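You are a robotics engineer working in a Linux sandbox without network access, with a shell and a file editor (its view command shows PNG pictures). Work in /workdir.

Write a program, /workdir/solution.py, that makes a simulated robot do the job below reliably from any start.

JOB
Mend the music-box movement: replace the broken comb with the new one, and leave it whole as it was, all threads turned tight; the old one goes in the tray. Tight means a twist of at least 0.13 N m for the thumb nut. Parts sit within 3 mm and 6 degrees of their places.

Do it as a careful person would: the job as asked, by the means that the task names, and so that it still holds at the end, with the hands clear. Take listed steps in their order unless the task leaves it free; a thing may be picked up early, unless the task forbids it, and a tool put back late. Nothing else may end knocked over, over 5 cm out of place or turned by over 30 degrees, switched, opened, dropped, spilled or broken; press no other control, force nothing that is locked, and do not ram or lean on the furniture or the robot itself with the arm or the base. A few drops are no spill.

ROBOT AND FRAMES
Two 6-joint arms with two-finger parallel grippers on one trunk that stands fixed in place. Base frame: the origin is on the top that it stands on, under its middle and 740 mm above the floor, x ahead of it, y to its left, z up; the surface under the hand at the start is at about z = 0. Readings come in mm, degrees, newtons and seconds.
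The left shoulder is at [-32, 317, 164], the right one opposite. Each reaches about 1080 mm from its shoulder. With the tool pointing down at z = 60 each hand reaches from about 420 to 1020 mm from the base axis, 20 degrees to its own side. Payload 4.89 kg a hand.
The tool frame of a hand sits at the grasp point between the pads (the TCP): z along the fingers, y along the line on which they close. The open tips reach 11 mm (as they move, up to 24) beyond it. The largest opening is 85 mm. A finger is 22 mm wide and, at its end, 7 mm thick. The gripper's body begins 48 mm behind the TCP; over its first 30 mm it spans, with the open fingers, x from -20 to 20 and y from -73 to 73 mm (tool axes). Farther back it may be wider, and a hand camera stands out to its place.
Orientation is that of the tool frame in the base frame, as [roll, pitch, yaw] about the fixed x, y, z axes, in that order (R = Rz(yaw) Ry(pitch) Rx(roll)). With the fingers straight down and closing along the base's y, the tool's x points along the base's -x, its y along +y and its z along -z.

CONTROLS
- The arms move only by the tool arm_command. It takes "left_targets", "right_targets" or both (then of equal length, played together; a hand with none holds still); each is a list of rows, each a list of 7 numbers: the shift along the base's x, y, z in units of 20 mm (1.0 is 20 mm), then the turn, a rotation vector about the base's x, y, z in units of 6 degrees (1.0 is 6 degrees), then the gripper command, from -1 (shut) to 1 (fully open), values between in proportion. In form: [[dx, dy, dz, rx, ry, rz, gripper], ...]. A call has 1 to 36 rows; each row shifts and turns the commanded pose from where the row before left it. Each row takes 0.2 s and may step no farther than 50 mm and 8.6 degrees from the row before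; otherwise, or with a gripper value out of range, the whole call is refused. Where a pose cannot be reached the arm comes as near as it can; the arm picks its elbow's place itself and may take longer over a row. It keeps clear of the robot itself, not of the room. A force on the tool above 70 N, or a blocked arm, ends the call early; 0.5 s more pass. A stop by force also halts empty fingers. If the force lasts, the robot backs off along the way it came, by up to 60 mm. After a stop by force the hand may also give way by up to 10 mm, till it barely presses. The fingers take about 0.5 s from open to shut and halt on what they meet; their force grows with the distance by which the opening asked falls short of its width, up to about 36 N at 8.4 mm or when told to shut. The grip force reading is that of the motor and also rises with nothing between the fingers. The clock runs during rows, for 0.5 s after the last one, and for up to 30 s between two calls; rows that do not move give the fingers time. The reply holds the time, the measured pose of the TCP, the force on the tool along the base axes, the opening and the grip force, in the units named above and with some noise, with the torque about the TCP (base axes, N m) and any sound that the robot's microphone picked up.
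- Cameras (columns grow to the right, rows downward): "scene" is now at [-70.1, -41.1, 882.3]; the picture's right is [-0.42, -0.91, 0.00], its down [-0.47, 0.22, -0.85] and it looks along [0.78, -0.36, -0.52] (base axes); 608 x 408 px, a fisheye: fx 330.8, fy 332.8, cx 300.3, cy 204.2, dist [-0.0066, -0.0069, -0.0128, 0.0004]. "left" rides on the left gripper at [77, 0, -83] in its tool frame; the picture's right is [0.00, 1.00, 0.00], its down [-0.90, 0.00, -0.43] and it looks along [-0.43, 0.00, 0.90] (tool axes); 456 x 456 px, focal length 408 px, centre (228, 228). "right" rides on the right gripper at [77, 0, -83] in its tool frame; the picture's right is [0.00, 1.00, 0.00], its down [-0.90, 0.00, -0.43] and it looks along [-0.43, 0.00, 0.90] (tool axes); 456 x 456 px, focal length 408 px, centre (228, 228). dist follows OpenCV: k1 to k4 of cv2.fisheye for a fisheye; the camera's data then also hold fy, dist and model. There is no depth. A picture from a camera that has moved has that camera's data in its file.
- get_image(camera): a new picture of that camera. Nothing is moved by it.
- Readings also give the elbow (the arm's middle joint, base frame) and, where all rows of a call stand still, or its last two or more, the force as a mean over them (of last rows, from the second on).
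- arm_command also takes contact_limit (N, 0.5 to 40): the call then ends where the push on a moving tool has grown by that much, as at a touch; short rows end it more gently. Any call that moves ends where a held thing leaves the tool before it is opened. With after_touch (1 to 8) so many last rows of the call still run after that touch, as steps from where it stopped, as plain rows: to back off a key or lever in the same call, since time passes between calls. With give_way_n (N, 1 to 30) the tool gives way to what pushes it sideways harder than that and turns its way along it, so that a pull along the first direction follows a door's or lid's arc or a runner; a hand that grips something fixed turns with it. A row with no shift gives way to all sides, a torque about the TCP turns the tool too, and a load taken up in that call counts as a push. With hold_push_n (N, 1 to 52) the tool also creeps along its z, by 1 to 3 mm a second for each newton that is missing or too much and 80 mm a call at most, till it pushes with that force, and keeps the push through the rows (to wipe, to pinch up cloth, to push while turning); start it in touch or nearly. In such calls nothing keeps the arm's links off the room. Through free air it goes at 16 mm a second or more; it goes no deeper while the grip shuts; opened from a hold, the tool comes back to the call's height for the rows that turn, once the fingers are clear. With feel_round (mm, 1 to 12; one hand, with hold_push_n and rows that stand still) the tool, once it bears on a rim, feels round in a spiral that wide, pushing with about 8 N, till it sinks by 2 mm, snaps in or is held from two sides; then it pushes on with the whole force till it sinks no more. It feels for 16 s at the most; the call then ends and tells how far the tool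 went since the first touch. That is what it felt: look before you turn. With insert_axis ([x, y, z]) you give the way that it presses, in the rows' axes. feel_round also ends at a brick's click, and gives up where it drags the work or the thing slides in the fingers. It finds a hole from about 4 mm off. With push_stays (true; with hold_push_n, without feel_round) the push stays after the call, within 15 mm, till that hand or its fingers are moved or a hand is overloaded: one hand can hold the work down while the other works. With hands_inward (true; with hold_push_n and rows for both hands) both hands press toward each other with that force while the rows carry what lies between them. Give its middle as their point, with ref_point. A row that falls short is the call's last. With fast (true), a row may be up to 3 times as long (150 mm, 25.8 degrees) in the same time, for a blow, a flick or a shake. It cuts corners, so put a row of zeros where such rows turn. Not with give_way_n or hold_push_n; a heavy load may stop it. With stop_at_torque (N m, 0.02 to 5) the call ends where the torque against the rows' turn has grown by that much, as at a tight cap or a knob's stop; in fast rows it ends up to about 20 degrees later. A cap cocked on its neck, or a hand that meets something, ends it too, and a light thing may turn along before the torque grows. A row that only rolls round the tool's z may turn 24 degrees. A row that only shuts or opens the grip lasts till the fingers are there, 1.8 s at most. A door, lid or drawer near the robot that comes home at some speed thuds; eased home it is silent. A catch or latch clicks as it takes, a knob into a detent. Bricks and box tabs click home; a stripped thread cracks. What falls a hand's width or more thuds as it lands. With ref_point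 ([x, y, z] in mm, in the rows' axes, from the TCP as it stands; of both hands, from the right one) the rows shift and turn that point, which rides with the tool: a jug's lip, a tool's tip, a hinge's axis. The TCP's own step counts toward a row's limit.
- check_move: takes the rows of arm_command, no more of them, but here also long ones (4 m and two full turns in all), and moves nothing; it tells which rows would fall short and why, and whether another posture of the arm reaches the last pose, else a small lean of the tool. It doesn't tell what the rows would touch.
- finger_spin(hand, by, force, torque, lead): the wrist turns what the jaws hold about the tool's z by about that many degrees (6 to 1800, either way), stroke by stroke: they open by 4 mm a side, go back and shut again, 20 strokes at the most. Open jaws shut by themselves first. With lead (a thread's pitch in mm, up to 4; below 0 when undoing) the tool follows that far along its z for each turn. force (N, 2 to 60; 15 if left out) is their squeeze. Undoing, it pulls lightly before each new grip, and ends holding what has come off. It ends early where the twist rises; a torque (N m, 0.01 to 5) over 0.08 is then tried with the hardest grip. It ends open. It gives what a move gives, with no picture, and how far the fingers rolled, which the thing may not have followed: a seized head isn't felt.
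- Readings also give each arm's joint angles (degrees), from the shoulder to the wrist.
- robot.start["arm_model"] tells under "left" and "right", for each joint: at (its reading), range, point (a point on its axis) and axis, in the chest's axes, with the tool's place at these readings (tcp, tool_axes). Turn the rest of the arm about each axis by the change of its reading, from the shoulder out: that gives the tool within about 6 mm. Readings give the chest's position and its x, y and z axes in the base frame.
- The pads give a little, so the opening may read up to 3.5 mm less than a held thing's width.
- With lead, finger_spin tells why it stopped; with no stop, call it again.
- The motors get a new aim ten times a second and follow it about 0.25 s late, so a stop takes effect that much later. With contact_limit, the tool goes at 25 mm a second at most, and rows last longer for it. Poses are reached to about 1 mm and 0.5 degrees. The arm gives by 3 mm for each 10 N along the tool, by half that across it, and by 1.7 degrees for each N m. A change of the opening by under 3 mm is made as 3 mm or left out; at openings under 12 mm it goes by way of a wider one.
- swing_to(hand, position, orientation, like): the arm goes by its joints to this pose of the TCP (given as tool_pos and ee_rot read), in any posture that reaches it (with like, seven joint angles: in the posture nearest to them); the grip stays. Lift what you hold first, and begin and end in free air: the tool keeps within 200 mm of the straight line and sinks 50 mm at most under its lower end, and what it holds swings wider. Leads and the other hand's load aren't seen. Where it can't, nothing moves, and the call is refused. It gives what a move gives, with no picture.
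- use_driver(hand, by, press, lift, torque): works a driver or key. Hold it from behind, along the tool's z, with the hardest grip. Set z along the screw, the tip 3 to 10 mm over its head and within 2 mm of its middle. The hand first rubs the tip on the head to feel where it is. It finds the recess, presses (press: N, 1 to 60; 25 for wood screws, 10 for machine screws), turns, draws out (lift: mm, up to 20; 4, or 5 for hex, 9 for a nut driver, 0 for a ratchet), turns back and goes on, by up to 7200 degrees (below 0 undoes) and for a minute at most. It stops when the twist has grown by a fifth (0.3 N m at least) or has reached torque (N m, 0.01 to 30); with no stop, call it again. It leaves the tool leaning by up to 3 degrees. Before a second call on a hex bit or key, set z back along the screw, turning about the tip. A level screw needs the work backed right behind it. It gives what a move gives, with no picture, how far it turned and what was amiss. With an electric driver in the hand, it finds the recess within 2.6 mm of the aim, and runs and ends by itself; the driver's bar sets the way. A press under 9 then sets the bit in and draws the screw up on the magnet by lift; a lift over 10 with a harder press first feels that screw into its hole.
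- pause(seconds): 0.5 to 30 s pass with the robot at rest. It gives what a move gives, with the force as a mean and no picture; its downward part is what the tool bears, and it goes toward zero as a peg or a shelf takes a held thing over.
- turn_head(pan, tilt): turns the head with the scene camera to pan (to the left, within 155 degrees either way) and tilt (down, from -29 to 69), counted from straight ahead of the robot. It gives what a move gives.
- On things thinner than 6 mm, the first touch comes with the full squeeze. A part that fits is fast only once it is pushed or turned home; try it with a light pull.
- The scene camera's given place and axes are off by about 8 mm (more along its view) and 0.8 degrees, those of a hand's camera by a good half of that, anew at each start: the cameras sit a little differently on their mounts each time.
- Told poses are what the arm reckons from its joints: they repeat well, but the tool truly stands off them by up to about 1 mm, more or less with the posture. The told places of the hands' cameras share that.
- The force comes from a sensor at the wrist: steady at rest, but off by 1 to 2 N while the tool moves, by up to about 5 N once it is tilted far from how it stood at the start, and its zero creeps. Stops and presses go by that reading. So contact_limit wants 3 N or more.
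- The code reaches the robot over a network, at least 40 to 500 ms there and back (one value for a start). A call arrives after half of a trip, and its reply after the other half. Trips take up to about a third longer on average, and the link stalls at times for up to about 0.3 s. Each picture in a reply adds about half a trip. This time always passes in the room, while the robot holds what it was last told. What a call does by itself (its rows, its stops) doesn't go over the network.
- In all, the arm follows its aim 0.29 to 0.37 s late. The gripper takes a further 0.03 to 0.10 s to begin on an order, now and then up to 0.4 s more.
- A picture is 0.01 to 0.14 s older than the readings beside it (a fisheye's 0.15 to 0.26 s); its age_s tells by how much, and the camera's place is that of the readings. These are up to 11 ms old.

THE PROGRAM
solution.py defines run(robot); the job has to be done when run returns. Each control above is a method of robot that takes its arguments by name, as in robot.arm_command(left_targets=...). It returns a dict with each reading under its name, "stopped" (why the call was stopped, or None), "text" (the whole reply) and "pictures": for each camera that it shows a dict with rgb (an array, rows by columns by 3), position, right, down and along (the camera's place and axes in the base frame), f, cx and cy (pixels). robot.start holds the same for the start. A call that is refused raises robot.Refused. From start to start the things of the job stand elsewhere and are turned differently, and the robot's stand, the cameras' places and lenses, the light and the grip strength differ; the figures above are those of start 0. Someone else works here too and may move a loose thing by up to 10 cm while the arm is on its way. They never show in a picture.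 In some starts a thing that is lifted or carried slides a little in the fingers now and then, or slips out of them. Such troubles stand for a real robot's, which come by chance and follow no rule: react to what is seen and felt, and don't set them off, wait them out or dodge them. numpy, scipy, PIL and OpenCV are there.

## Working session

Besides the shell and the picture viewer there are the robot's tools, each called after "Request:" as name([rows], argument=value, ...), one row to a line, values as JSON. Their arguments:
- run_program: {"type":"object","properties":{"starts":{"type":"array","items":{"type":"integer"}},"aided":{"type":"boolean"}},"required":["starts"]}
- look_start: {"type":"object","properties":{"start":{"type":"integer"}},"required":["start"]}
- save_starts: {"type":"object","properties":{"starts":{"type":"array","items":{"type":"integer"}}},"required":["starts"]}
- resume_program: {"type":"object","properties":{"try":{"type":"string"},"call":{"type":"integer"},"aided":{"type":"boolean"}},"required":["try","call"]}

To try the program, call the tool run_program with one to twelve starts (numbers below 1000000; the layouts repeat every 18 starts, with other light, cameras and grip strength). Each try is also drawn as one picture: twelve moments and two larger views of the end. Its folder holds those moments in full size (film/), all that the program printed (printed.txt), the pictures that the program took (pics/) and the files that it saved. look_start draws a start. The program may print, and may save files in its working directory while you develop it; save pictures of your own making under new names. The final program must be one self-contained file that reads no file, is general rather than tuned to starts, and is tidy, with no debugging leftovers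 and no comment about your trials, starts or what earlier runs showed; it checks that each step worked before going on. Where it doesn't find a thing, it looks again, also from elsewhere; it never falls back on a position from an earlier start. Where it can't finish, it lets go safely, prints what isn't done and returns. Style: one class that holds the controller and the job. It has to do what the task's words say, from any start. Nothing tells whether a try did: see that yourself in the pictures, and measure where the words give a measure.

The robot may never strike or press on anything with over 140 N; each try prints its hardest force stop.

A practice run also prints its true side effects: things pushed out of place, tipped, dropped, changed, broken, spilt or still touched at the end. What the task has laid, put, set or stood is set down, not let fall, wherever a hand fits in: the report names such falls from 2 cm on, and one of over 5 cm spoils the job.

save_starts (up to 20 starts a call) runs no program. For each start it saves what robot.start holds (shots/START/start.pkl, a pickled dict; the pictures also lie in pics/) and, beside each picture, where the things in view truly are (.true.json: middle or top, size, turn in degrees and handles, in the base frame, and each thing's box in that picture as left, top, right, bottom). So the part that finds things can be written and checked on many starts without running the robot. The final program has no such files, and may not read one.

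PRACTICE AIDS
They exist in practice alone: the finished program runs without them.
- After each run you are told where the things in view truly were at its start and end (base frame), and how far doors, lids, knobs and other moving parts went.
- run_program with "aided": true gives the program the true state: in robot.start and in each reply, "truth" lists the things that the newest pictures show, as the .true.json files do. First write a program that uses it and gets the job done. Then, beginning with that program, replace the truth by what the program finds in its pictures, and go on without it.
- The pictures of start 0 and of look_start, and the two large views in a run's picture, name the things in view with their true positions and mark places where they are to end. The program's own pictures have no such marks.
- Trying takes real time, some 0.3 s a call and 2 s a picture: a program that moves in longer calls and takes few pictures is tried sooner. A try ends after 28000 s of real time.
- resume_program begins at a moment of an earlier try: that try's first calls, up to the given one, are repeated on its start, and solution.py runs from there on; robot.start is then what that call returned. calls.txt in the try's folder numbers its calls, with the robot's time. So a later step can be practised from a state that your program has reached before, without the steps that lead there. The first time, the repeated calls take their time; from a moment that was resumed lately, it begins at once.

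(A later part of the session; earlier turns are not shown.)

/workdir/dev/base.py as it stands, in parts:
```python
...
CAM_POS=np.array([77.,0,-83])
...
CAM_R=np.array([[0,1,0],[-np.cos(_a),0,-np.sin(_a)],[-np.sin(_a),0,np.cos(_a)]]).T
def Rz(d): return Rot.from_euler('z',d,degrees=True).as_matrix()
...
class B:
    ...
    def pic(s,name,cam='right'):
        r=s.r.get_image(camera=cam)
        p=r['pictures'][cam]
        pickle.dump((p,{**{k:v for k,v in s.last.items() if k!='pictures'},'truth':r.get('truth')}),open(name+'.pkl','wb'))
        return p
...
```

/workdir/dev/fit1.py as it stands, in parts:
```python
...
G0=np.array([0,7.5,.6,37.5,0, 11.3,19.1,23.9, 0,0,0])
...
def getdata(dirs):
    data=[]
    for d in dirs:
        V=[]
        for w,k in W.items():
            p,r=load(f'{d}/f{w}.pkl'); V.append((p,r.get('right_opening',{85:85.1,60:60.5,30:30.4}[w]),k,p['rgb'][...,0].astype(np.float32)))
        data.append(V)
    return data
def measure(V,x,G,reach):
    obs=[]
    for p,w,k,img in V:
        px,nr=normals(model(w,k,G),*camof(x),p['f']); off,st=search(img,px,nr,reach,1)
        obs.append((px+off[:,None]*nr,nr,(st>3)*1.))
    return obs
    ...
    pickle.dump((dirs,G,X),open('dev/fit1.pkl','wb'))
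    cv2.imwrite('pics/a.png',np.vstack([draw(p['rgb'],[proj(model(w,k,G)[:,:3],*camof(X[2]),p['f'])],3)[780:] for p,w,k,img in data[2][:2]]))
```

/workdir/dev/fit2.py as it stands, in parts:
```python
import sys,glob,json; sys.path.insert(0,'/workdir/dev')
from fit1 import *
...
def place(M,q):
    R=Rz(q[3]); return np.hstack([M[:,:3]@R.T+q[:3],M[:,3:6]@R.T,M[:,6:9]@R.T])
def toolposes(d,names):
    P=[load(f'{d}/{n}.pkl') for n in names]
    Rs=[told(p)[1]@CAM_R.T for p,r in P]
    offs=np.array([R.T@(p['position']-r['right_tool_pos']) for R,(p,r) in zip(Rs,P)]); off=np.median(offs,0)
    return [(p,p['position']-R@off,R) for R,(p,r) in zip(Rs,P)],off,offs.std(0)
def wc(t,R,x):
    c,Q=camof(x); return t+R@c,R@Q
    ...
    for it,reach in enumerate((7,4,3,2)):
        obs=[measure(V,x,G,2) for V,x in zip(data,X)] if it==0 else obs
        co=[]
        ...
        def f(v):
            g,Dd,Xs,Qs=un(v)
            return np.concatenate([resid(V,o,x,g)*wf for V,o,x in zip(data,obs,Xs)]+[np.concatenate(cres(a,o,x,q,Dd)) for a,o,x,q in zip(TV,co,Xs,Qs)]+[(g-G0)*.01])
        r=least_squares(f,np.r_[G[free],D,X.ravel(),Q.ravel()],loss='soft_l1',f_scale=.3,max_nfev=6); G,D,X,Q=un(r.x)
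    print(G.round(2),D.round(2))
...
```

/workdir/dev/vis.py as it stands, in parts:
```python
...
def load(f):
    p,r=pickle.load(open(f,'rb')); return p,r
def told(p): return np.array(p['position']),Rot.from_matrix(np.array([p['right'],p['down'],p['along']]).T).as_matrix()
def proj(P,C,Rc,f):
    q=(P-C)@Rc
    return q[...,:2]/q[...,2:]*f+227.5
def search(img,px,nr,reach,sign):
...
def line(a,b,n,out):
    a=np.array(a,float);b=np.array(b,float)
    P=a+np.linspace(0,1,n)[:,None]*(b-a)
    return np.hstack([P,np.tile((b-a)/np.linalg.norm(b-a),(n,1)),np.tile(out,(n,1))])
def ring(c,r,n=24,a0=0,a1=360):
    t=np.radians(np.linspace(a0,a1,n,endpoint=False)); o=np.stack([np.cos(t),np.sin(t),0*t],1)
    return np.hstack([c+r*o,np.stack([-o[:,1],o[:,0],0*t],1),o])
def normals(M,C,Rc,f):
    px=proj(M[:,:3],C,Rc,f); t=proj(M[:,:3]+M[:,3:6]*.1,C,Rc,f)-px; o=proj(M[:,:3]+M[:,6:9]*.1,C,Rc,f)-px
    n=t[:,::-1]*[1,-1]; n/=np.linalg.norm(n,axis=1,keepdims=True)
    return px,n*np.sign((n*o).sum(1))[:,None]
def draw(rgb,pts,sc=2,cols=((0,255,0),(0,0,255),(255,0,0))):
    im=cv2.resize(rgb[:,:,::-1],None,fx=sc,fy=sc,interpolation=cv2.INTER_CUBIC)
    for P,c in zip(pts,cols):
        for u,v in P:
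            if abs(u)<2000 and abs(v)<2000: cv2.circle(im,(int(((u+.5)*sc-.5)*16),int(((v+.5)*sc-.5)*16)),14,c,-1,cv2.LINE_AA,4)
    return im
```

```bash
cd /workdir; sed -i 's/25.55/25.5/' dev/base.py; python3 - <<'E'
s=open('dev/fit2.py').read()
s=s.replace("offs=np.array([R.T@(p['position']-r['right_tool_pos']) for R,(p,r) in zip(Rs,P)]); off=np.median(offs,0)","offs=np.array([p['position']-r['right_tool_pos']-R@CAM_POS for R,(p,r) in zip(Rs,P)]); off=np.mean(offs,0)")
s=s.replace("p['position']-R@off,R)","p['position']-R@CAM_POS-off,R)")
s=s.replace("obs=[measure(V,x,G,2) for V,x in zip(data,X)] if it==0 else obs","obs=[measure(V,x,G,2) for V,x in zip(data,X)] if it==0 or wf>.5 else obs")
s=s.replace("max_nfev=6","max_nfev=12").replace("(g-G0)*.01","(g-G0)*.3")
open('dev/fit2.py','w').write(s)
E
python3 dev/fit2.py 0.01; python3 dev/fit2.py 1 | tail -7
```

```text
runs/009_start0 [ 2.49 -0.62 -0.2 ] [0.22 0.17 0.13] [ 0.13 -0.1  -0.02]
runs/009_start1 [ 1.81 -0.59 -0.14] [0.17 0.16 0.16] [-0.04  0.09 -0.03]
runs/009_start15 [-2.06 -0.29 -0.16] [0.16 0.19 0.21] [ 0.03 -0.03 -0.06]
runs/009_start16 [-0.49  1.32 -0.14] [0.14 0.15 0.15] [ 0.07  0.06 -0.07]
runs/009_start3 [-0.32 -1.65 -0.23] [0.23 0.17 0.25] [ 0.04  0.03 -0.05]
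runs/009_start7 [ 1.64 -0.46  0.02] [0.09 0.13 0.15] [ 0.12 -0.02  0.03]
[-0.06  6.67  1.3  37.29  0.01 11.2  19.18 23.91 -0.12  0.01 -0.05] [ 83.4  -10.9   34.09  26.92   3.09]
runs/009_start0 [-3.54  4.56  4.03 -0.05 -0.26  0.15] [-0.39 -0.24 -0.09  0.07] 0.82 [0.24, 0.39, 0.11, 0.24, 0.15, 0.45, 0.16]
runs/009_start1 [-3.74 -2.6   4.29  0.04  0.18 -0.44] [0.67 0.15 0.02 0.64] 0.79 [0.17, 0.38, 0.22, 0.19, 0.36, 0.23, 0.26]
runs/009_start15 [ 0.37 -1.35  0.77  0.18 -0.33  0.17] [ 0.37 -1.15 -0.38 -0.67] 1.37 [0.27, 0.5, 0.22, 0.26, 0.21, 0.52, 0.24]
runs/009_start16 [-1.42 -2.77  1.46  0.63  0.34  0.07] [ 0.04 -0.29 -0.57  0.06] 0.55 [0.27, 0.51, 0.22, 0.19, 0.29, 0.33, 0.15]
runs/009_start3 [ 3.36 -1.78  5.88  0.15 -0.12 -0.17] [-0.15 -0.15 -0.01 -1.19] 0.93 [0.21, 0.37, 0.29, 0.38, 0.1, 0.31, 0.15]
runs/009_start7 [-0.54 -0.69  2.4  -0.28  0.05  0.66] [-0.67  0.08 -0.64 -0.27] 1.12 [0.29, 0.4, 0.13, 0.23, 0.16, 0.25, 0.16]
[ 0.02  6.42  1.58 37.65 -0.23 11.67 19.79 24.48 -0.07  0.09  0.01] [ 83.37 -10.9   34.07  26.9    3.09]
runs/009_start0 [-3.5   3.99  4.68 -0.07 -0.07 -0.14] [-0.36 -0.27 -0.66  0.4 ] 0.29 [0.25, 0.35, 0.15, 0.26, 0.13, 0.47, 0.45]
runs/009_start1 [-3.95 -2.33  4.57  0.1   0.08 -0.1 ] [ 0.61  0.19 -0.21  0.27] 0.21 [0.17, 0.36, 0.22, 0.25, 0.36, 0.3, 0.26]
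runs/009_start15 [ 0.23 -2.11  0.05  0.22 -0.09 -0.44] [ 0.55 -1.15  0.32 -0.03] 0.2 [0.22, 0.49, 0.25, 0.26, 0.22, 0.56, 0.47]
runs/009_start16 [-1.42 -2.31  1.31  0.63  0.2   0.32] [-0.02 -0.29 -0.44 -0.22] 0.29 [0.24, 0.58, 0.23, 0.15, 0.25, 0.37, 0.16]
runs/009_start3 [ 3.5  -2.68  5.93  0.09  0.16 -0.77] [-0.03 -0.15 -0.02 -0.54] 0.19 [0.23, 0.28, 0.34, 0.31, 0.14, 0.29, 0.26]
runs/009_start7 [-0.68 -1.45  2.55 -0.25  0.31  0.03] [-0.56  0.16 -0.73  0.42] 0.21 [0.28, 0.41, 0.14, 0.24, 0.16, 0.26, 0.27]
```

```bash
cd /workdir; cat > dev/t2.py <<'E'
from fit2 import *
def ortho(p,z=0,res=2.5):
    xs,ys=np.meshgrid(np.arange(180,1130,res),np.arange(-100,-700,-res))
    P=np.stack([xs,ys,0*xs+z],-1); C,Rc=told(p)
    q=proj(P,C,Rc,p['f']).astype(np.float32)
    return cv2.remap(p['rgb'],q,None,cv2.INTER_LINEAR)
rows=[]
for s in (0,1,3,7,15,16):
    ims=[ortho(load(f'runs/009_start{s}/sv{i}.pkl')[0]) for i in range(3)]
    f=cv2.GaussianBlur(ims[1].astype(np.float32),(0,0),1)+2
    l=np.log(f); sat=l[...,0]-l[...,2]; hue=(l[...,0]-l[...,1])/(sat+.02)
    ref=np.median(sat[90:150,60:300]); 
    g=lambda a:np.repeat(np.clip(a,0,255).astype(np.uint8)[...,None],3,2)
    print(s,ref,np.median(hue[90:150,60:300]))
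    rows.append(np.hstack(ims+[g(128+(sat/ref-1)*300),g(128+(hue-np.median(hue[90:150,60:300]))*600)]))
cv2.imwrite('pics/a.png',np.vstack(rows)[...,::-1])
E
python3 dev/t2.py
```

```text
0 0.53523946 0.41934475
1 0.44813538 0.35126403
3 0.52233124 0.36658353
7 0.46559668 0.38953823
15 0.6716876 0.3836215
16 0.4333074 0.3227272
```

View /workdir/pics/a.png

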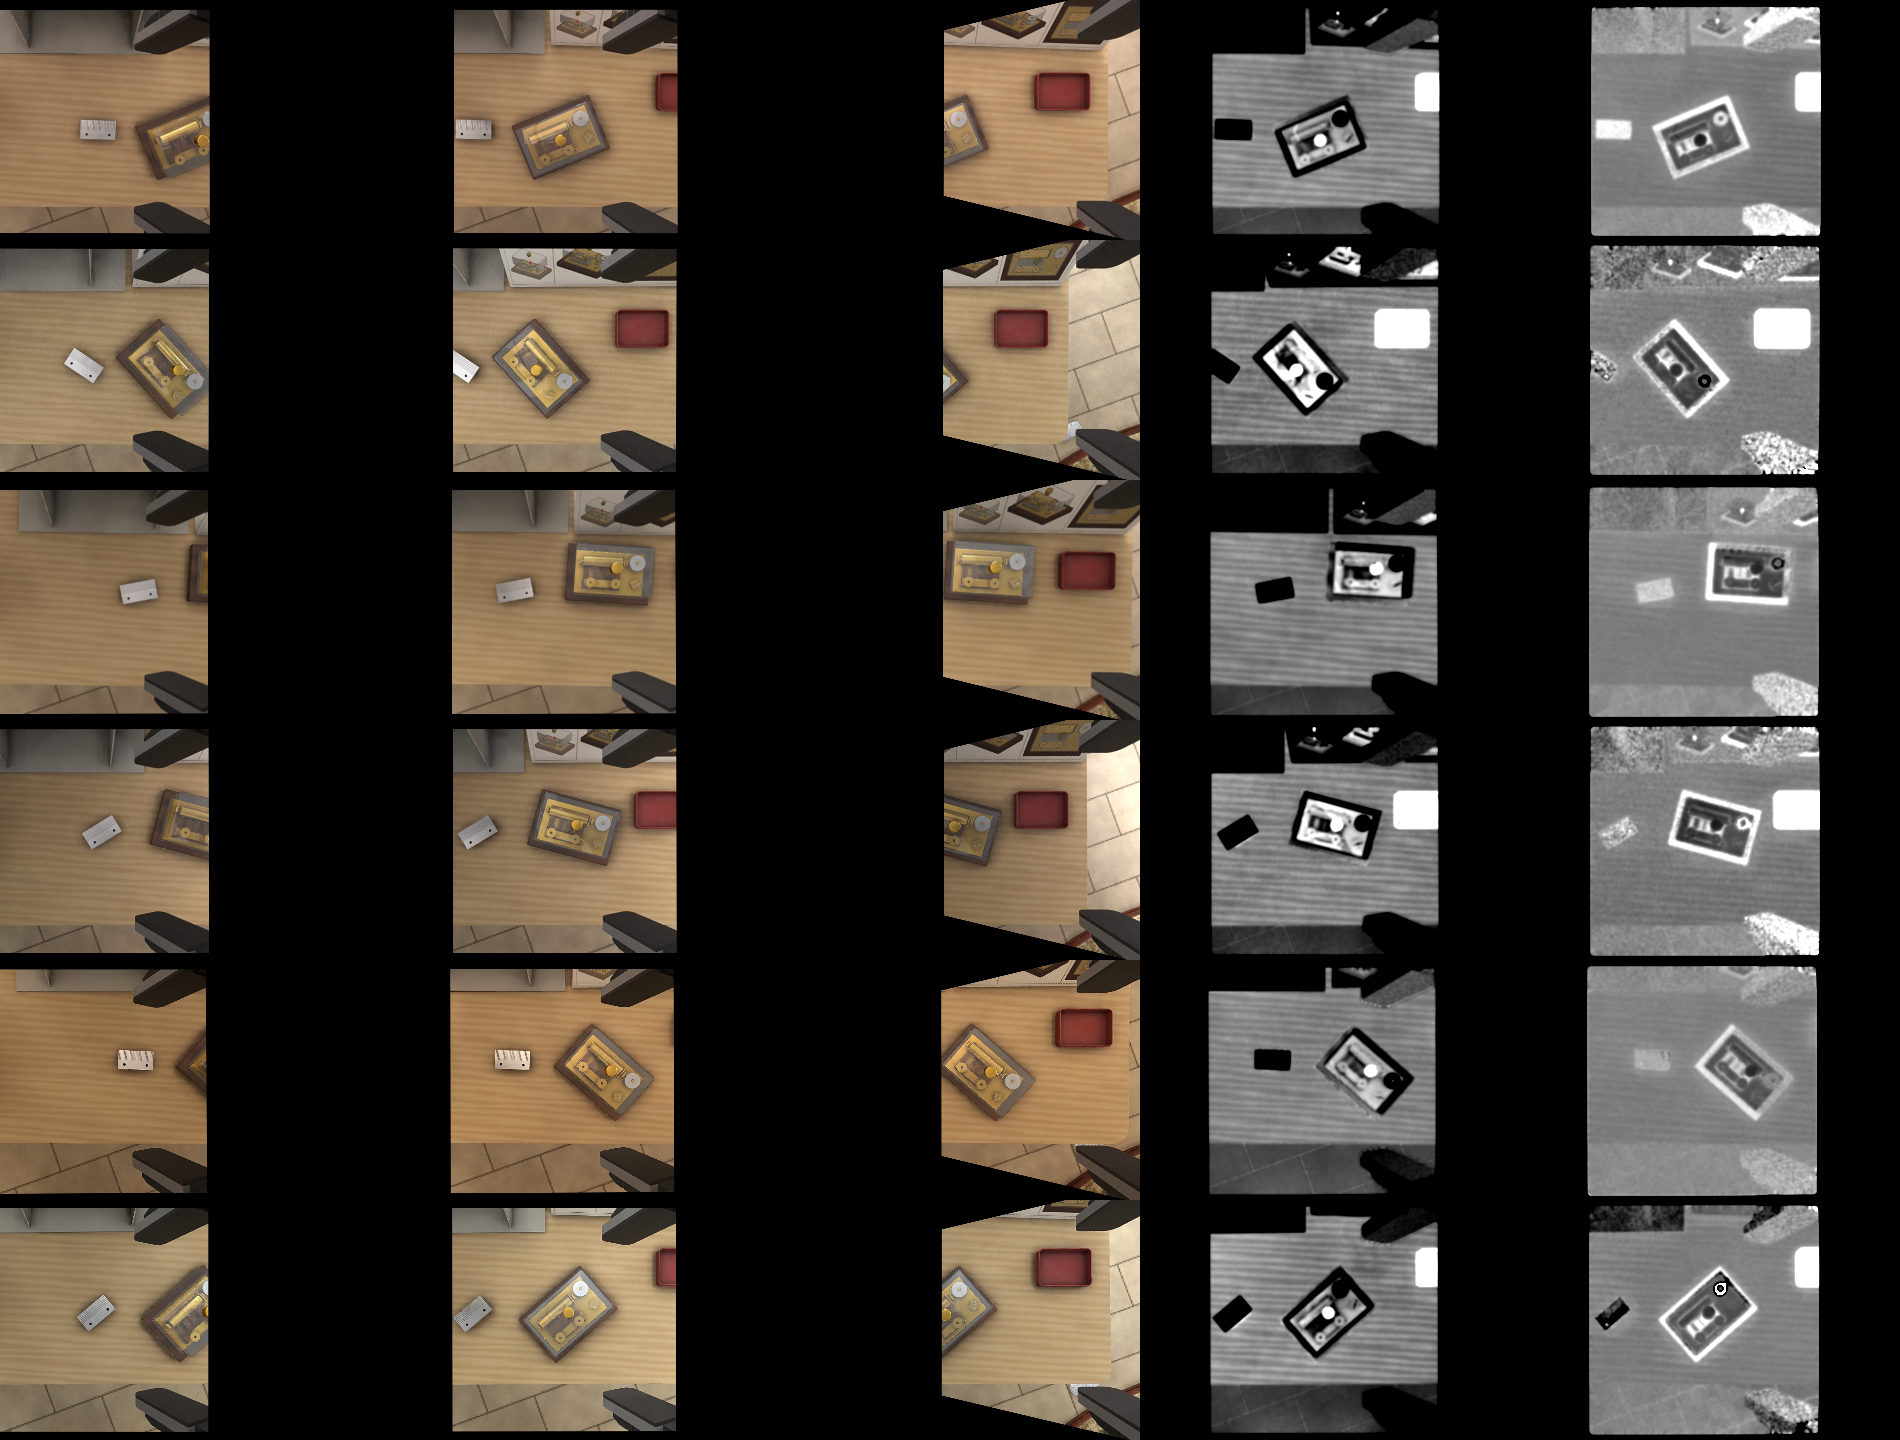

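```bash
cd /workdir; cat > dev/fit3.py <<'E'
from fit2 import *
X1=np.array([-3.95,-2.33,4.57,0.1,0.08,-0.1]); E1=np.array([1.81,-0.59,-0.14])
def cam1(f,x=X1,e=E1):
    p,r=load(f); C,Rc=told(p); R=Rc@CAM_R.T; t=C-R@CAM_POS-e
    return p,*wc(t,R,x)
def rect(a,b,z,cx=0,cy=0,m=4,n=30):
    return np.vstack([line([cx+s*a,cy-b+m,z],[cx+s*a,cy+b-m,z],n,[s,0,0]) for s in (-1,1)]+[line([cx-a+m,cy+s*b,z],[cx+a-m,cy+s*b,z],n,[0,s,0]) for s in (-1,1)])
def chan(p,w): return (p['rgb'].astype(np.float32)@np.array(w,np.float32))
def fit(files,fn,v0,w,sign,reaches=(6,4,2,2),name='',q=(583,-421,0,-48),show=None):
    cams=[cam1(f) for f in files]; v=np.array(v0,float)
    for reach in reaches:
        O=[]
        for p,C,R in cams:
            px,nr=normals(place(fn(v),np.array(q)),C,R,p['f']); off,st=search(chan(p,w),px,nr,reach,sign); O.append((px+off[:,None]*nr,nr,(st>4)*1.))
        f=lambda v: np.concatenate([((proj(place(fn(v),np.array(q))[:,:3],C,R,p['f'])-m)*nr).sum(1)*wt for (p,C,R),(m,nr,wt) in zip(cams,O)]+[(v-v0)*.02])
        r=least_squares(f,v,loss='cauchy',f_scale=.5); v=r.x
    print(name,v.round(2),np.median(abs(r.fun[r.fun!=0])).round(2))
    return v
if __name__=='__main__':
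    d='runs/004_start1/'; F=[d+n+'.pkl' for n in 'top260 top180 d0 d90 d180 d-90 obl0 obl90 obl180 obl-90'.split()]
    mv=lambda M,v: place(M,np.array([v[0],v[1],0,v[2]]))
    fit(F,lambda v: mv(rect(v[3],v[4],v[5]),v),[0,0,0,80,50,26],[.5,.5,0],-1,name='plate')
    fit(F[:6],lambda v: mv(rect(v[3],v[4],v[5]),v),[0,0,0,100,70,21],[.5,.5,0],1,name='base')
    for x in (-47,7):
        fit(F,lambda v: ring(v[:3],v[3]),[x,-28,69,2.6],[.5,.5,0],1,name='nuthole')
    fit(F,lambda v: ring(v[:3],v[3]),[57,25,50,17],[0,0,1],-1,name='barrel',reaches=(14,10,6,3,2))
    F3=['runs/003_start1/'+n+'.pkl' for n in 'top330 top240 obl0 obl90 obl180 obl-90'.split()]
    fit(F3[:2]+['runs/009_start1/knob150.pkl','runs/009_start1/knob250.pkl'],lambda v: ring(v[:3],v[3],24,-80,80),[0,0,99,12],[1,0,-1],-1,name='knob')
    d='runs/005_start1/'
    fit([d+'bar4.pkl'],lambda v: mv(np.vstack([ring([-27,0,v[3]],v[4]),ring([27,0,v[3]],v[4])]),v),[0,0,0,9,3.1],[1,0,-1],1,name='barholes',q=(390,-520,0,0))
    ims=[]
    for f,q in ((d+'old1.pkl',(581,-421,0,-49)),('runs/004_start1/obl90.pkl',(583,-421,0,-48))):
        p,C,R=cam1(f)
        q=np.array(q,float); v=fit([f],lambda v: mv(rect(80,50,26),v),[0,0,0],[.5,.5,0],-1,q=q,name='pose'); q[:2]+=(Rz(q[3])@[v[0],v[1],0])[:2]; q[3]+=v[2]
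        A=np.vstack([rect(80,50,26),rect(42,22.5,44,-20,-16.5,0),rect(43,12,36,-20,-28,0)]); B=np.vstack([ring([x,-28,z],2.5) for x in (-47,7) for z in (44,60)])
        ims.append(draw(p['rgb'],[proj(place(M,q)[:,:3],C,R,p['f']) for M in (A,B)],3)[380:1250])
    cv2.imwrite('pics/a.png',ims[0])
E
python3 dev/fit3.py
```

```text
plate [ 0.3   0.09  0.03 79.33 49.51 26.28] 0.47
base [-0.03  0.   -0.02 99.18 69.27 19.87] 0.18
nuthole [-46.66 -27.91  69.14   2.56] 0.2
nuthole [  7.12 -27.96  69.12   2.59] 0.22
barrel [58.29 24.04 47.45 17.71] 0.51
knob [ 0.14  0.26 97.12 11.96] 0.48
barholes [-1.89 -0.41 -0.17  8.16  3.11] 0.14
pose [-0.22  0.17  0.03] 0.36
pose [ 0.31  0.56 -0.22] 0.17
```

View /workdir/pics/a.png

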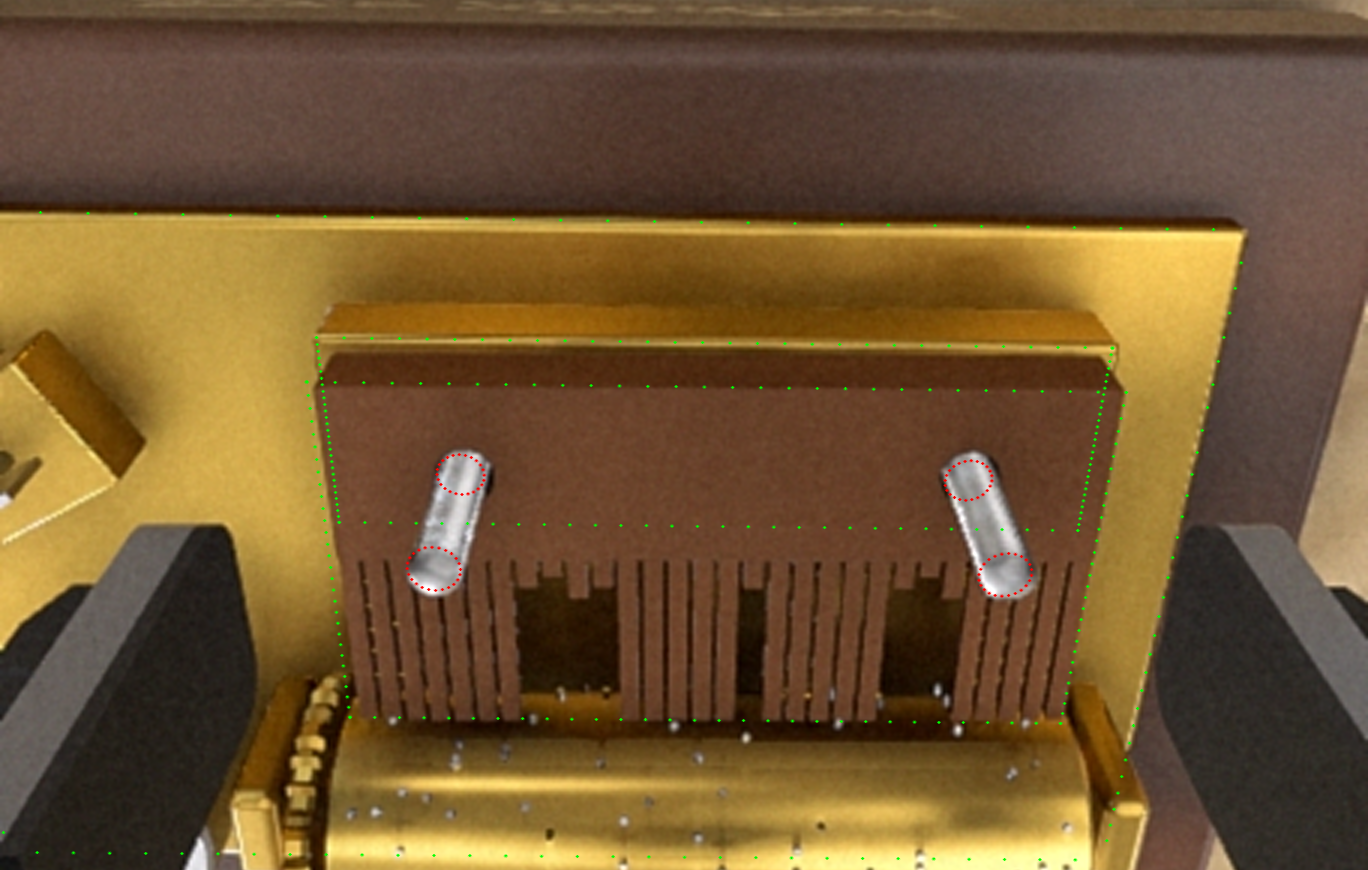

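```bash
cd /workdir; cat > dev/p1_head.py <<'E'
"""Replaces the broken comb of a music-box movement, with the right arm and its hand camera.

Lengths are in mm and angles in degrees; poses are 4 x 4 matrices in the base frame. A part's own
frame lies in the middle of its underside (a comb's: between its holes, with y toward its teeth).
"""
from types import SimpleNamespace

import cv2
import numpy as np
from scipy.ndimage import gaussian_filter1d
from scipy.optimize import least_squares
from scipy.spatial.transform import Rotation


class CombRepair:
    """The controller and the job."""

    # Colour contrasts, as weights on the relative change of red, green and blue across an edge.
    BRIGHT = np.array([0.4, 0.5, 0.1])
    BRASS = np.array([0.3, 0.7, -1.0])
    STEEL = np.array([-0.9, -0.6, 1.6])
    RED = np.array([1.0, -1.0, 0.0])
    ANY = np.zeros(3)

    ARM_AXIS = np.array([60.0, -420.0])
    OPEN = 85.0
    STUDS = ((-47.0, -28.0), (7.0, -28.0))
    STUD_TOP = 61.0
    PITCH = 0.8

    # ---------------------------------------------------------------- geometry

    @staticmethod
    def frame(x=0.0, y=0.0, z=0.0, yaw=0.0, pitch=0.0, roll=0.0):
        pose = np.eye(4)
        pose[:3, :3] = Rotation.from_euler("xyz", [roll, pitch, yaw], degrees=True).as_matrix()
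        pose[:3, 3] = x, y, z
        return pose

    @classmethod
    def downward(cls, x=0.0, y=0.0, z=0.0, yaw=0.0, lean=0.0):
        """A tool pose with the fingers down; at yaw 0 the camera is on the robot's side."""
        return cls.frame(x, y, z, yaw) @ cls.frame(pitch=180 + lean)

    @staticmethod
    def apply(pose, points):
        return np.asarray(points, float) @ pose[:3, :3].T + pose[:3, 3]

    @staticmethod
    def nudged(pose, change):
        """The pose shifted and turned by six numbers in its own axes."""
        step = np.eye(4)
        step[:3, :3] = Rotation.from_rotvec(change[3:6], degrees=True).as_matrix()
        step[:3, 3] = change[:3]
        return pose @ step

    @staticmethod
    def gap(start, end):
        """The shift and the rotation vector from one pose to another, in the base's axes."""
        turn = Rotation.from_matrix(end[:3, :3] @ start[:3, :3].T).as_rotvec(degrees=True)
        return end[:3, 3] - start[:3, 3], turn

    @staticmethod
    def yaw_of(pose):
        return np.degrees(np.arctan2(-pose[0, 1], pose[1, 1]))

    @staticmethod
    def at_height(pose, z):
        pose = pose.copy()
        pose[2, 3] = z
        return pose

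    @staticmethod
    def corners(xs, ys, zs):
        return np.array([(x, y, z) for x in xs for y in ys for z in zs], float)

    @staticmethod
    def tip_reach(opening):
        """How far the finger tips lie beyond the TCP."""
        return np.interp(opening, [0, 15, 30, 45, 60, 73, 85], [24.7, 24.9, 24.4, 22.7, 19.8, 16.2, 11.6])

E
cat > dev/p2_models.py <<'E'
    # ---------------------------------------------------------------- edge models
    # A model has one row for each point on an edge: the point, the edge's direction, the way out of
    # the shape, the colour contrast of the inside against the outside, and a weight.

    @staticmethod
    def segment(start, end, out, colour, weight=1.0, step=2.0):
        start, end = np.array(start, float), np.array(end, float)
        length = np.linalg.norm(end - start)
        share = np.linspace(0, 1, int(length / step) + 2)[:, None]
        rest = np.r_[(end - start) / length, out, colour, weight]
        return np.hstack([start + share * (end - start), np.tile(rest, (len(share), 1))])

    @staticmethod
    def circle(centre, radius, colour, weight=1.0, count=24, middle=0.0, span=360.0):
        angle = np.radians(middle + span * ((np.arange(count) + 0.5) / count - 0.5))
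        out = np.stack([np.cos(angle), np.sin(angle), 0 * angle], 1)
        rest = np.tile(np.r_[colour, weight], (count, 1))
        return np.hstack([centre + radius * out, np.cross([0, 0, 1], out), out, rest])

    @classmethod
    def outline(cls, xs, ys, z, colour, weight=1.0, step=2.0, inset=2.0, eye=None, foot=0.0):
        """A rectangle at height z; with eye, the silhouette of a block that stands on foot."""
        sides = []
        for sign, x, y in zip((-1, 1), xs, ys):
            level = foot if eye is not None and sign * (eye[0] - x) > 0 else z
            sides.append(cls.segment((x, ys[0] + inset, level), (x, ys[1] - inset, level),
                                     (sign, 0, 0), colour, weight, step))
            level = foot if eye is not None and sign * (eye[1] - y) > 0 else z
            sides.append(cls.segment((xs[0] + inset, y, level), (xs[1] - inset, y, level),
                                     (0, sign, 0), colour, weight, step))
        return np.vstack(sides)

    @classmethod
    def fingers_model(cls, opening):
        half, tip, dark = opening / 2, cls.tip_reach(opening), np.array([-1.0, 0, 0])
        edges = []
        for s in (-1, 1):
            pad, back = s * half, s * (half + 6.42)
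            edges += [cls.segment((11, back, tip - 4), (11, back, tip - 11), (0, s, 0), dark, step=1),
                      cls.segment((9.42, pad + 2 * s, tip - 1.58), (9.42, pad + 5 * s, tip - 1.58),
                                  (0, 0, 1), dark, step=0.5),
                      cls.segment((6, pad, tip - 0.23), (-6, pad, tip - 0.23), (0, -s, 0), dark, step=1),
                      cls.segment((-11, pad, tip - 6), (-11, pad, tip - 34), (0, -s, 0), dark, step=1)]
            if opening < 70:
                edges.append(cls.segment((-11, pad + 0.6 * s, tip - 37.65), (-11, pad + 1.2 * s, tip - 37.65),
                                         (0, 0, -1), dark, step=0.5))
        return np.vstack(edges)

    def movement_model(self, eye):
        plate = self.outline((-79.4, 79.4), (-49.5, 49.5), 26, self.BRIGHT + self.BRASS / 2, step=3, inset=4)
        base = self.outline((-99.2, 99.2), (-69.3, 69.3), 20, -self.BRIGHT - self.BRASS / 2, 0.6, 5, 6)
        barrel = self.circle((58, 24, 48), 17.8, self.STEEL, 0.3, 40)
        return np.vstack([plate, base, barrel])

    def studs_model(self, eye, foot):
        edges = []
        for x, y in self.STUDS:
            bearing = np.arctan2(y - eye[1], x - eye[0])
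            for s in (-1, 1):
                out = s * np.array([-np.sin(bearing), np.cos(bearing), 0])
                edges.append(self.segment((x, y, foot + 1) + 2.45 * out, (x, y, self.STUD_TOP - 1.5) + 2.45 * out,
                                          out, self.STEEL, step=0.7))
            edges.append(self.circle((x, y, self.STUD_TOP - 0.7), 2.35, self.STEEL, 2, 7, np.degrees(bearing), 110))
        return np.vstack(edges)

    def comb_model(self, eye, colour=None):
        colour = self.STEEL if colour is None else colour
        holes = [self.circle((x, 0, 8), 3.1, -self.BRIGHT, count=18) for x in (-27, 27)]
        return np.vstack([self.outline((-41.75, 41.75), (-10.9, 34.1), 8, colour)] + holes)

    def old_comb_model(self, eye):
        rust = self.RED - self.BRASS
        ends = [self.segment((s * 41.9, -9, 8), (s * 41.9, 32, 8), (s, 0, 0), rust, step=1) for s in (-1, 1)]
        back = self.segment((-40, -11, 0), (40, -11, 0), (0, -1, 0), rust - self.BRIGHT)
        return np.vstack(ends + [back])

    def bar_model(self, eye):
        holes = [self.circle((x, 0, 9), 3.1, self.ANY, 0.5, 14) for x in (-27, 27)]
        return np.vstack([self.outline((-39.9, 39.9), (-7.9, 7.9), 9, self.BRASS, step=1.5, inset=1.5, eye=eye)] + holes)

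    def nut_model(self, eye):
        away = np.degrees(np.arctan2(-eye[1], -eye[0]))
        return np.vstack([self.circle((0, 0, 16), 2.56, -self.BRIGHT, count=20),
                          self.circle((0, 0, 16), 10.7, self.BRASS + self.BRIGHT / 2, 0.5, 24, away, 200)])

    def knob_model(self, eye):
        away = np.degrees(np.arctan2(-eye[1], -eye[0]))
        return np.vstack([self.circle((0, 0, 75.5), 11.9, self.BRASS, 1, 24, away, 180),
                          self.circle((0, 0, 65), 11.9, self.BRASS, 0.5, 16, away + 180, 140)])

    def tray_model(self, eye):
        return self.outline((-64, 64), (-46.5, 46.5), 21, self.RED, step=3, inset=10, eye=eye, foot=2)

E
cat > dev/p3_vision.py <<'E'
    # ---------------------------------------------------------------- pictures

    def snap(self):
        """A picture from the hand's camera at rest, with the tool's pose and a mask of what is in view."""
        picture = self.robot.get_image(camera="right")["pictures"]["right"]
        axes = Rotation.from_matrix(np.array([picture[k] for k in ("right", "down", "along")]).T)
        tool = self.tool
        tool[:3, :3] = axes.as_matrix() @ self.nominal_mount[:3, :3].T
        view = SimpleNamespace(rgb=picture["rgb"].astype(np.float32), f=picture["f"], tool=tool,
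                               centre=np.array([picture["cx"], picture["cy"]]) - 0.5, opening=self.opening)
        self.mask_hand(view)
        return view

    def project(self, view, points):
        local = self.apply(np.linalg.inv(view.tool @ self.mount), points)
        return local[..., :2] / np.maximum(local[..., 2:], 1) * view.f + view.centre

    def eye_in(self, view, pose):
        return (np.linalg.inv(pose) @ view.tool @ self.mount)[:3, 3]

    def blank(self, view, points):
        """Takes the convex hull of these points out of the view's mask."""
        cv2.fillConvexPoly(view.seen, cv2.convexHull(self.project(view, points).round().astype(np.int32)), 0)

    def mask_hand(self, view):
        view.seen = np.zeros(view.rgb.shape[:2], np.uint8)
        view.seen[3:-3, 3:-3] = 1
        half, tip = view.opening / 2, self.tip_reach(view.opening)
        blocks = ((11.6, half - 0.6, half + 7.5, tip - 39, tip + 0.3), (11, half + 2, half + 19, tip - 55, tip - 11),
                  (19, half + 2, 80, -55, tip - 42))
        for depth, inner, outer, top, end in blocks:
            for s in (-1, 1):
                self.blank(view, self.apply(view.tool, self.corners((-depth, depth), (s * inner, s * outer), (top, end))))

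    @staticmethod
    def sample(image, pixels):
        return cv2.remap(image, pixels.astype(np.float32), None, cv2.INTER_LINEAR, borderMode=cv2.BORDER_REPLICATE)

    def edges(self, view, model, pose, reach):
        """Looks for each point's edge within reach pixels. Gives the edges' places and outward normals,
        whether each was found, and whether it is in view."""
        pixel = self.project(view, self.apply(pose, model[:, :3]))
        along, out = (self.project(view, self.apply(pose, model[:, :3] + model[:, k:k + 3] / 10)) - pixel for k in (3, 6))
        along /= np.linalg.norm(along, axis=1, keepdims=True) + 1e-9
        normal = along[:, ::-1] * [1, -1]
        normal *= np.where((normal * out).sum(1) < 0, -1, 1)[:, None]
        steps = np.arange(-reach - 3, reach + 3.1, 0.5)
        line = pixel[:, None] + steps[:, None] * normal[:, None]
        profile = sum(self.sample(view.rgb, line + k * along[:, None]) for k in (-1, 0, 1)) / 3
        slope = -2 * gaussian_filter1d(profile, 1.6, axis=1, order=1) / (profile.mean(1, keepdims=True) + 8)
        colour = model[:, 9:12]
        response = np.where(colour.any(1)[:, None], (slope * colour[:, None]).sum(2), np.linalg.norm(slope, axis=2) / 2)
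        peak = (response * np.exp(-0.5 * (steps / (1.5 * reach)) ** 2))[:, 6:-6].argmax(1) + 6
        before, top, after = (response[np.arange(len(peak)), peak + k] for k in (-1, 0, 1))
        offset = steps[peak] + np.clip(0.25 * (before - after) / np.minimum(before - 2 * top + after, -1e-6), -1, 1)
        seen = self.sample(view.seen, pixel[None])[0] > 0
        return pixel + offset[:, None] * normal, normal, seen & (top > 0.025) & (abs(offset) < reach + 0.4), seen

    def fit(self, view, shape, guess, spread, reaches=(6, 3, 2)):
        """Refines a pose on a shape's edges; spread tells how far each of its six numbers may be off.
        Gives the pose and the share of the edges in view that agree with it."""
        change, spread = np.zeros(6), np.array(spread, float)
        free = spread > 0
        for reach in reaches:
            pose = self.nudged(guess, change)
            model = shape(self.eye_in(view, pose))
            place, normal, found, seen = self.edges(view, model, pose, reach)

            def misses(values):
                change[free] = values
                pixel = self.project(view, self.apply(self.nudged(guess, change), model[:, :3]))
                return ((pixel - place) * normal).sum(1)

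            def cost(values):
                miss = misses(values)
                soft = np.sign(miss) * np.sqrt(np.log1p((3 * miss / reach) ** 2)) * reach / 3
                return np.r_[soft * model[:, 12] * found, values / spread[free]]

            miss = misses(least_squares(cost, change[free], method="lm", max_nfev=150, diff_step=None).x)
        return self.nudged(guess, change), (found & (abs(miss) < 1.3)).sum() / max(seen.sum(), 0.35 * len(seen))

    def overhead(self, view, z, xs, ys):
        """The logarithm of the picture as it lies on the plane at height z, and what of it is in view."""
        x, y = np.meshgrid(xs, ys)
        pixel = self.project(view, np.stack([x, y, np.full_like(x, z)], -1))
        blur = max(0.6, 0.5 * (xs[1] - xs[0]) * view.f / ((view.tool @ self.mount)[2, 3] - z))
        return np.log(self.sample(cv2.GaussianBlur(view.rgb, (0, 0), blur), pixel) + 8), self.sample(view.seen, pixel) > 0

    def seek(self, view, shape, guess, radius, turn, avoid=()):
        """Searches the plane within radius and turn of a guess for the place where a shape's edges match best."""
        eye = self.eye_in(view, guess)
        model = shape(eye if turn < 30 else np.array([0, 0, eye[2]]))
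        level = np.median(model[:, 2])
        size = np.linalg.norm(model[:, :2], axis=1).max()
        cell = max(1.3 * (eye[2] - level) / view.f, size / 50, radius / 200)
        half = int(size / cell) + 2
        ticks = np.arange(-half - int(radius / cell), half + int(radius / cell) + 1) * cell
        image, seen = self.overhead(view, guess[2, 3] + level, guess[0, 3] + ticks, guess[1, 3] + ticks)
        seen = cv2.erode(seen.astype(np.uint8), np.ones((3, 3)))
        image = cv2.GaussianBlur(image, (0, 0), 1.0)
        slopes = np.stack([cv2.Sobel(image, cv2.CV_32F, *order) / -8 for order in ((1, 0), (0, 1))], 2)
        fields = []
        for colour in np.unique(model[model[:, 9:12].any(1), 9:12], axis=0):
            field = slopes @ colour.astype(np.float32)
            field *= seen[..., None] / (np.linalg.norm(field, axis=2, keepdims=True) + 0.04)
            fields.append((field, model[(model[:, 9:12] == colour).all(1)]))
        inner = ticks[half:-half]
        allowed = np.ones((len(inner),) * 2, bool)
        for other in avoid:
            allowed &= np.hypot(*np.meshgrid(guess[0, 3] + inner - other[0, 3], guess[1, 3] + inner - other[1, 3])) > 15
        best = (-np.inf, guess)
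        count = int(np.radians(turn) * size / cell / 2)
        for yaw in self.yaw_of(guess) + np.linspace(-turn, turn, 2 * count + 1) * (count > 0):
            spin, score = self.frame(yaw=yaw)[:2, :2], 0
            for field, rows in fields:
                kernel = np.zeros((2 * half + 1, 2 * half + 1, 2), np.float32)
                column, row = (rows[:, :2] @ spin.T / cell).round().astype(int).T + half
                np.add.at(kernel, (row, column), rows[:, 6:8] @ spin.T)
                score = score + cv2.matchTemplate(field, kernel, cv2.TM_CCORR)
            row, column = np.unravel_index(np.where(allowed, score, -np.inf).argmax(), score.shape)
            if score[row, column] > best[0]:
                best = (score[row, column],
                        self.frame(guess[0, 3] + inner[column], guess[1, 3] + inner[row], guess[2, 3], yaw))
        return best[1], best[0] / sum(len(rows) for _, rows in fields)

    def fit_mount(self, views):
        """Finds how the camera sits on the hand from pictures of the fingers at several openings."""
        models = [self.fingers_model(view.opening) for view in views]
        self.mount = self.nominal_mount
        ticks = np.arange(-14, 14.1, 0.8)
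        shifts, score = self.corners(ticks, ticks, np.arange(-12, 12.1, 2)), 0
        for view, model in zip(views, models):
            view.seen[3:-3, 3:-3] = 1
            normal = self.edges(view, model, view.tool, 1)[1][::3]
            image = cv2.GaussianBlur(np.log(view.rgb[..., 0] + 8), (0, 0), 2)
            slope = np.stack([cv2.Sobel(image, cv2.CV_32F, *order) for order in ((1, 0), (0, 1))], 2)
            points = model[None, ::3, :3] - (shifts @ self.mount[:3, :3].T)[:, None]
            pixel = self.project(view, self.apply(view.tool, points))
            score = score + np.sqrt(np.clip((self.sample(slope, pixel) * normal).sum(2), 0, None)).sum(1)
        change = np.r_[shifts[score.argmax()], 0, 0, 0, 0]
        for reach in (5, 3, 2):
            self.mount = self.nudged(self.nominal_mount, change)
            found = [self.edges(view, model, view.tool, reach) for view, model in zip(views, models)]

            def misses(values):
                self.mount = self.nudged(self.nominal_mount, values)
                parts = [(((self.project(view, self.apply(view.tool, model[:, :3])) - place) * normal).sum(1)
                          + values[6])[good] for view, model, (place, normal, good, _) in zip(views, models, found)]
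                return np.concatenate(parts + [values[3:] * [1, 1, 1, 2]])

            change = least_squares(misses, change, loss="soft_l1", f_scale=0.3).x
        return (abs(misses(change)) < 0.8).sum() / sum(edges[3].sum() for edges in found), change

E
cat > dev/off.py <<'E'
import sys,pickle,glob,time; sys.path.insert(0,'/workdir/dev')
src=''.join(open(f).read() for f in sorted(glob.glob('/workdir/dev/p[0-9]_*.py')))
exec(src)
np.set_printoptions(suppress=True,linewidth=200,precision=2)
def blankjob():
    j=CombRepair.__new__(CombRepair)
    a=np.radians(25.5); M=np.eye(4); M[:3,:3]=np.array([[0,1,0],[-np.cos(a),0,-np.sin(a)],[-np.sin(a),0,np.cos(a)]]).T; M[:3,3]=77,0,-83
    j.nominal_mount=j.mount=M; return j
def oldview(j,f):
    p,r=pickle.load(open(f,'rb')); tool=np.eye(4)
    tool[:3,:3]=Rotation.from_matrix(np.array([p[k] for k in ("right","down","along")]).T).as_matrix()@j.nominal_mount[:3,:3].T
    tool[:3,3]=r['right_tool_pos'] if 'right_tool_pos' in r else p['position']-tool[:3,:3]@[77,0,-83]-[1.81,-.59,-.14]
    v=SimpleNamespace(rgb=p['rgb'].astype(np.float32),f=p['f'],tool=tool,centre=np.array([227.5,227.5]),opening=r.get('right_opening',85.1),truth=r.get('truth'))
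    j.mask_hand(v); return v
def overlay(j,v,items,sc=2):
    im=cv2.resize(v.rgb[:,:,::-1].astype(np.uint8),None,fx=sc,fy=sc,interpolation=cv2.INTER_CUBIC)
    for c in cv2.findContours(cv2.resize(v.seen,None,fx=sc,fy=sc),cv2.RETR_LIST,cv2.CHAIN_APPROX_SIMPLE)[0]: cv2.polylines(im,[c],True,(255,120,0))
    for shape,pose in items:
        m=shape(j.eye_in(v,pose)); px=j.project(v,j.apply(pose,m[:,:3])); pl,n,ok,seen=j.edges(v,m,pose,2)
        ok=ok&(np.linalg.norm(pl-px,axis=1)<1.3)
        for (a,b),k,s in zip(px,ok,seen):
            if s: cv2.circle(im,(int(((a+.5)*sc-.5)*16),int(((b+.5)*sc-.5)*16)),12,(0,255,0) if k else (0,0,255),-1,cv2.LINE_AA,4)
    return im
def sheet(ims,n,out='/workdir/pics/a.png'):
    ims=list(ims)
    while len(ims)%n: ims.append(ims[0]*0)
    cv2.imwrite(out,np.vstack([np.hstack(ims[i:i+n]) for i in range(0,len(ims),n)]))
def xyzy(j,T): return np.r_[T[:3,3],j.yaw_of(T)]
E
cat > dev/t3.py <<'E'
from off import *
ims=[]
for s in (0,1,3,7,15,16):
    j=blankjob(); d=f'/workdir/runs/009_start{s}/'
    t=time.time(); q,ch=j.fit_mount([oldview(j,d+f'f{w}.pkl') for w in (85,60,30)]); print(s,round(q,2),j.mount[:3,3]-[77,0,-83],ch[3:],round(time.time()-t,1))
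    V=[oldview(j,d+f'sv{i}.pkl') for i in range(3)]; items=[[],[],[]]
    for name,shape,z,turn in (('music box movement',j.movement_model,0,180),('new comb',j.comb_model,12,180),('scrap',j.tray_model,0,90)):
        t=time.time(); tr=[x for x in V[0].truth if x['name']==name][0]; out=[]
        for i,v in enumerate(V):
            g,sc=j.seek(v,shape,j.frame((420,640,900)[i],-400,z),260,turn); p,q=j.fit(v,shape,g,(8,8,1,0,0,5)); items[i].append((shape,p))
            out.append(f'{sc:.2f} {q:.2f} {xyzy(j,p).round(0)}')
        print('  ',name[:8],tr.get('centre',tr.get('top')),tr['yaw'],*out,round(time.time()-t,1),sep=' | ')
    if s in (3,16): ims+=[overlay(j,v,it,1.4) for v,it in zip(V,items)]
sheet(ims,3)
E
cd dev; python3 t3.py
```

```text
0 0.96 [-3.58  3.89  4.61] [-0.02 -0.05 -0.2  -0.02] 0.3
   | music bo | [632.0, -435.0, 31.0] | 23.0 | 0.47 0.70 [ 631. -435.    1.   23.] | 0.77 1.00 [ 631. -435.    0.   23.] | 0.33 0.55 [ 635. -437.   -0.   26.] | 7.7
   | new comb | [424.0, -417.0, 16.0] | -2.0 | 0.79 1.00 [ 422. -430.   13.   -2.] | 0.73 1.00 [ 423. -430.   13.   -2.] | 0.37 0.38 [ 691. -439.   12.  -69.] | 13.5
   | scrap | [925.0, -325.0, 4.0] | 0.0 | 0.19 0.47 [ 622. -445.    0.   23.] | 0.25 0.18 [ 899. -346.    0.   90.] | 0.71 0.50 [ 922. -328.   -1.    0.] | 2.1
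1 0.95 [-4.39 -2.33  4.26] [ 0.34  0.06 -0.12 -0.  ] 0.3
   | music bo | [583.0, -421.0, 31.0] | -48.0 | 0.65 0.91 [ 581. -420.    1.  -48.] | 0.79 1.00 [ 581. -421.    0.  -48.] | 0.26 0.20 [ 820. -234.    0.    0.] | 7.9
   | new comb | [389.0, -414.0, 16.0] | -34.0 | 0.80 1.00 [ 381. -423.   13.  -34.] | 0.47 1.00 [ 381. -423.   12.  -34.] | 0.32 0.43 [ 707. -192.   12. -180.] | 13.1
   | scrap | [825.0, -325.0, 4.0] | 0.0 | 0.19 0.33 [ 613. -273.    0.    0.] | 0.76 0.50 [ 821. -326.   -1.   -0.] | 0.73 0.50 [ 827. -326.   -2.   -0.] | 2.1
3 1.0 [ 3.45 -3.23  5.66] [ 0.15  0.39 -0.85 -0.14] 0.3
   | music bo | [738.0, -333.0, 31.0] | -3.0 | 0.23 0.18 [ 544. -342.    0. -169.] | 0.65 0.85 [ 737. -334.    2.   -3.] | 0.61 0.78 [ 737. -334.    2.   -3.] | 7.5
   | new comb | [515.0, -376.0, 16.0] | 12.0 | 0.77 1.00 [ 516. -387.   14.   12.] | 0.76 1.00 [ 517. -388.   14.   12.] | 0.34 0.38 [ 912. -205.   12. -180.] | 13.2
   | scrap | [975.0, -325.0, 4.0] | 0.0 | 0.20 0.37 [ 590. -284.    0.   -1.] | 0.18 0.43 [ 686. -192.    0.  -90.] | 0.69 0.50 [ 972. -327.   -1.   -0.] | 2.3
7 0.98 [-0.86 -1.47  2.38] [-0.16  0.32  0.02  0.01] 0.3
   | music bo | [666.0, -368.0, 31.0] | -15.0 | 0.37 0.87 [ 662. -368.    0.  -15.] | 0.77 0.99 [ 664. -368.   -0.  -15.] | 0.48 1.00 [ 665. -368.   -1.  -15.] | 8.4
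   | new comb | [435.0, -379.0, 16.0] | 31.0 | 0.80 1.00 [ 438. -389.   13.   31.] | 0.80 1.00 [ 439. -389.   13.   31.] | 0.34 0.52 [ 727. -351.   12.  -15.] | 14.4
   | scrap | [875.0, -325.0, 4.0] | 0.0 | 0.19 0.30 [ 251. -284.    0.   -0.] | 0.49 0.63 [ 876. -327.   -0.    0.] | 0.72 0.50 [ 877. -326.   -2.   -0.] | 2.3
15 1.0 [ 0.39 -1.91  0.19] [ 0.07 -0.18 -0.43  0.04] 0.3
   | music bo | [734.0, -381.0, 31.0] | -41.0 | 0.22 0.23 [ 552. -328.    0.  178.] | 0.71 0.85 [ 735. -383.    1.  -41.] | 0.68 0.92 [ 735. -383.    2.  -41.] | 7.9
   | new comb | [514.0, -352.0, 16.0] | -2.0 | 0.83 1.00 [ 514. -365.   12.   -2.] | 0.83 1.00 [ 515. -366.   12.   -2.] | 0.36 0.52 [ 712. -343.   12.  136.] | 14.1
   | scrap | [975.0, -275.0, 4.0] | 0.0 | 0.18 0.30 [ 290. -237.   -0.   -0.] | 0.21 0.54 [ 726. -367.    0.  -41.] | 0.70 0.50 [ 981. -277.   -2.    0.] | 2.2
16 0.98 [-2.07 -2.31  0.76] [1.02 0.22 0.36 0.16] 0.3
   | music bo | [645.0, -386.0, 31.0] | 41.0 | 0.39 0.74 [ 637. -390.   -0.   41.] | 0.73 1.00 [ 642. -386.    1.   41.] | 0.44 0.99 [ 643. -387.    0.   41.] | 7.7
   | new comb | [416.0, -383.0, 16.0] | 40.0 | 0.82 1.00 [ 420. -393.   12.   40.] | 0.80 1.00 [ 419. -393.   13.   40.] | 0.38 0.43 [ 702. -330.   12.  131.] | 13.9
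   | scrap | [925.0, -275.0, 4.0] | 0.0 | 0.23 0.68 [ 634. -393.    0.   41.] | 0.25 0.59 [ 906. -295.    0.  -90.] | 0.74 0.50 [ 918. -278.    0.   -0.] | 2.2
```

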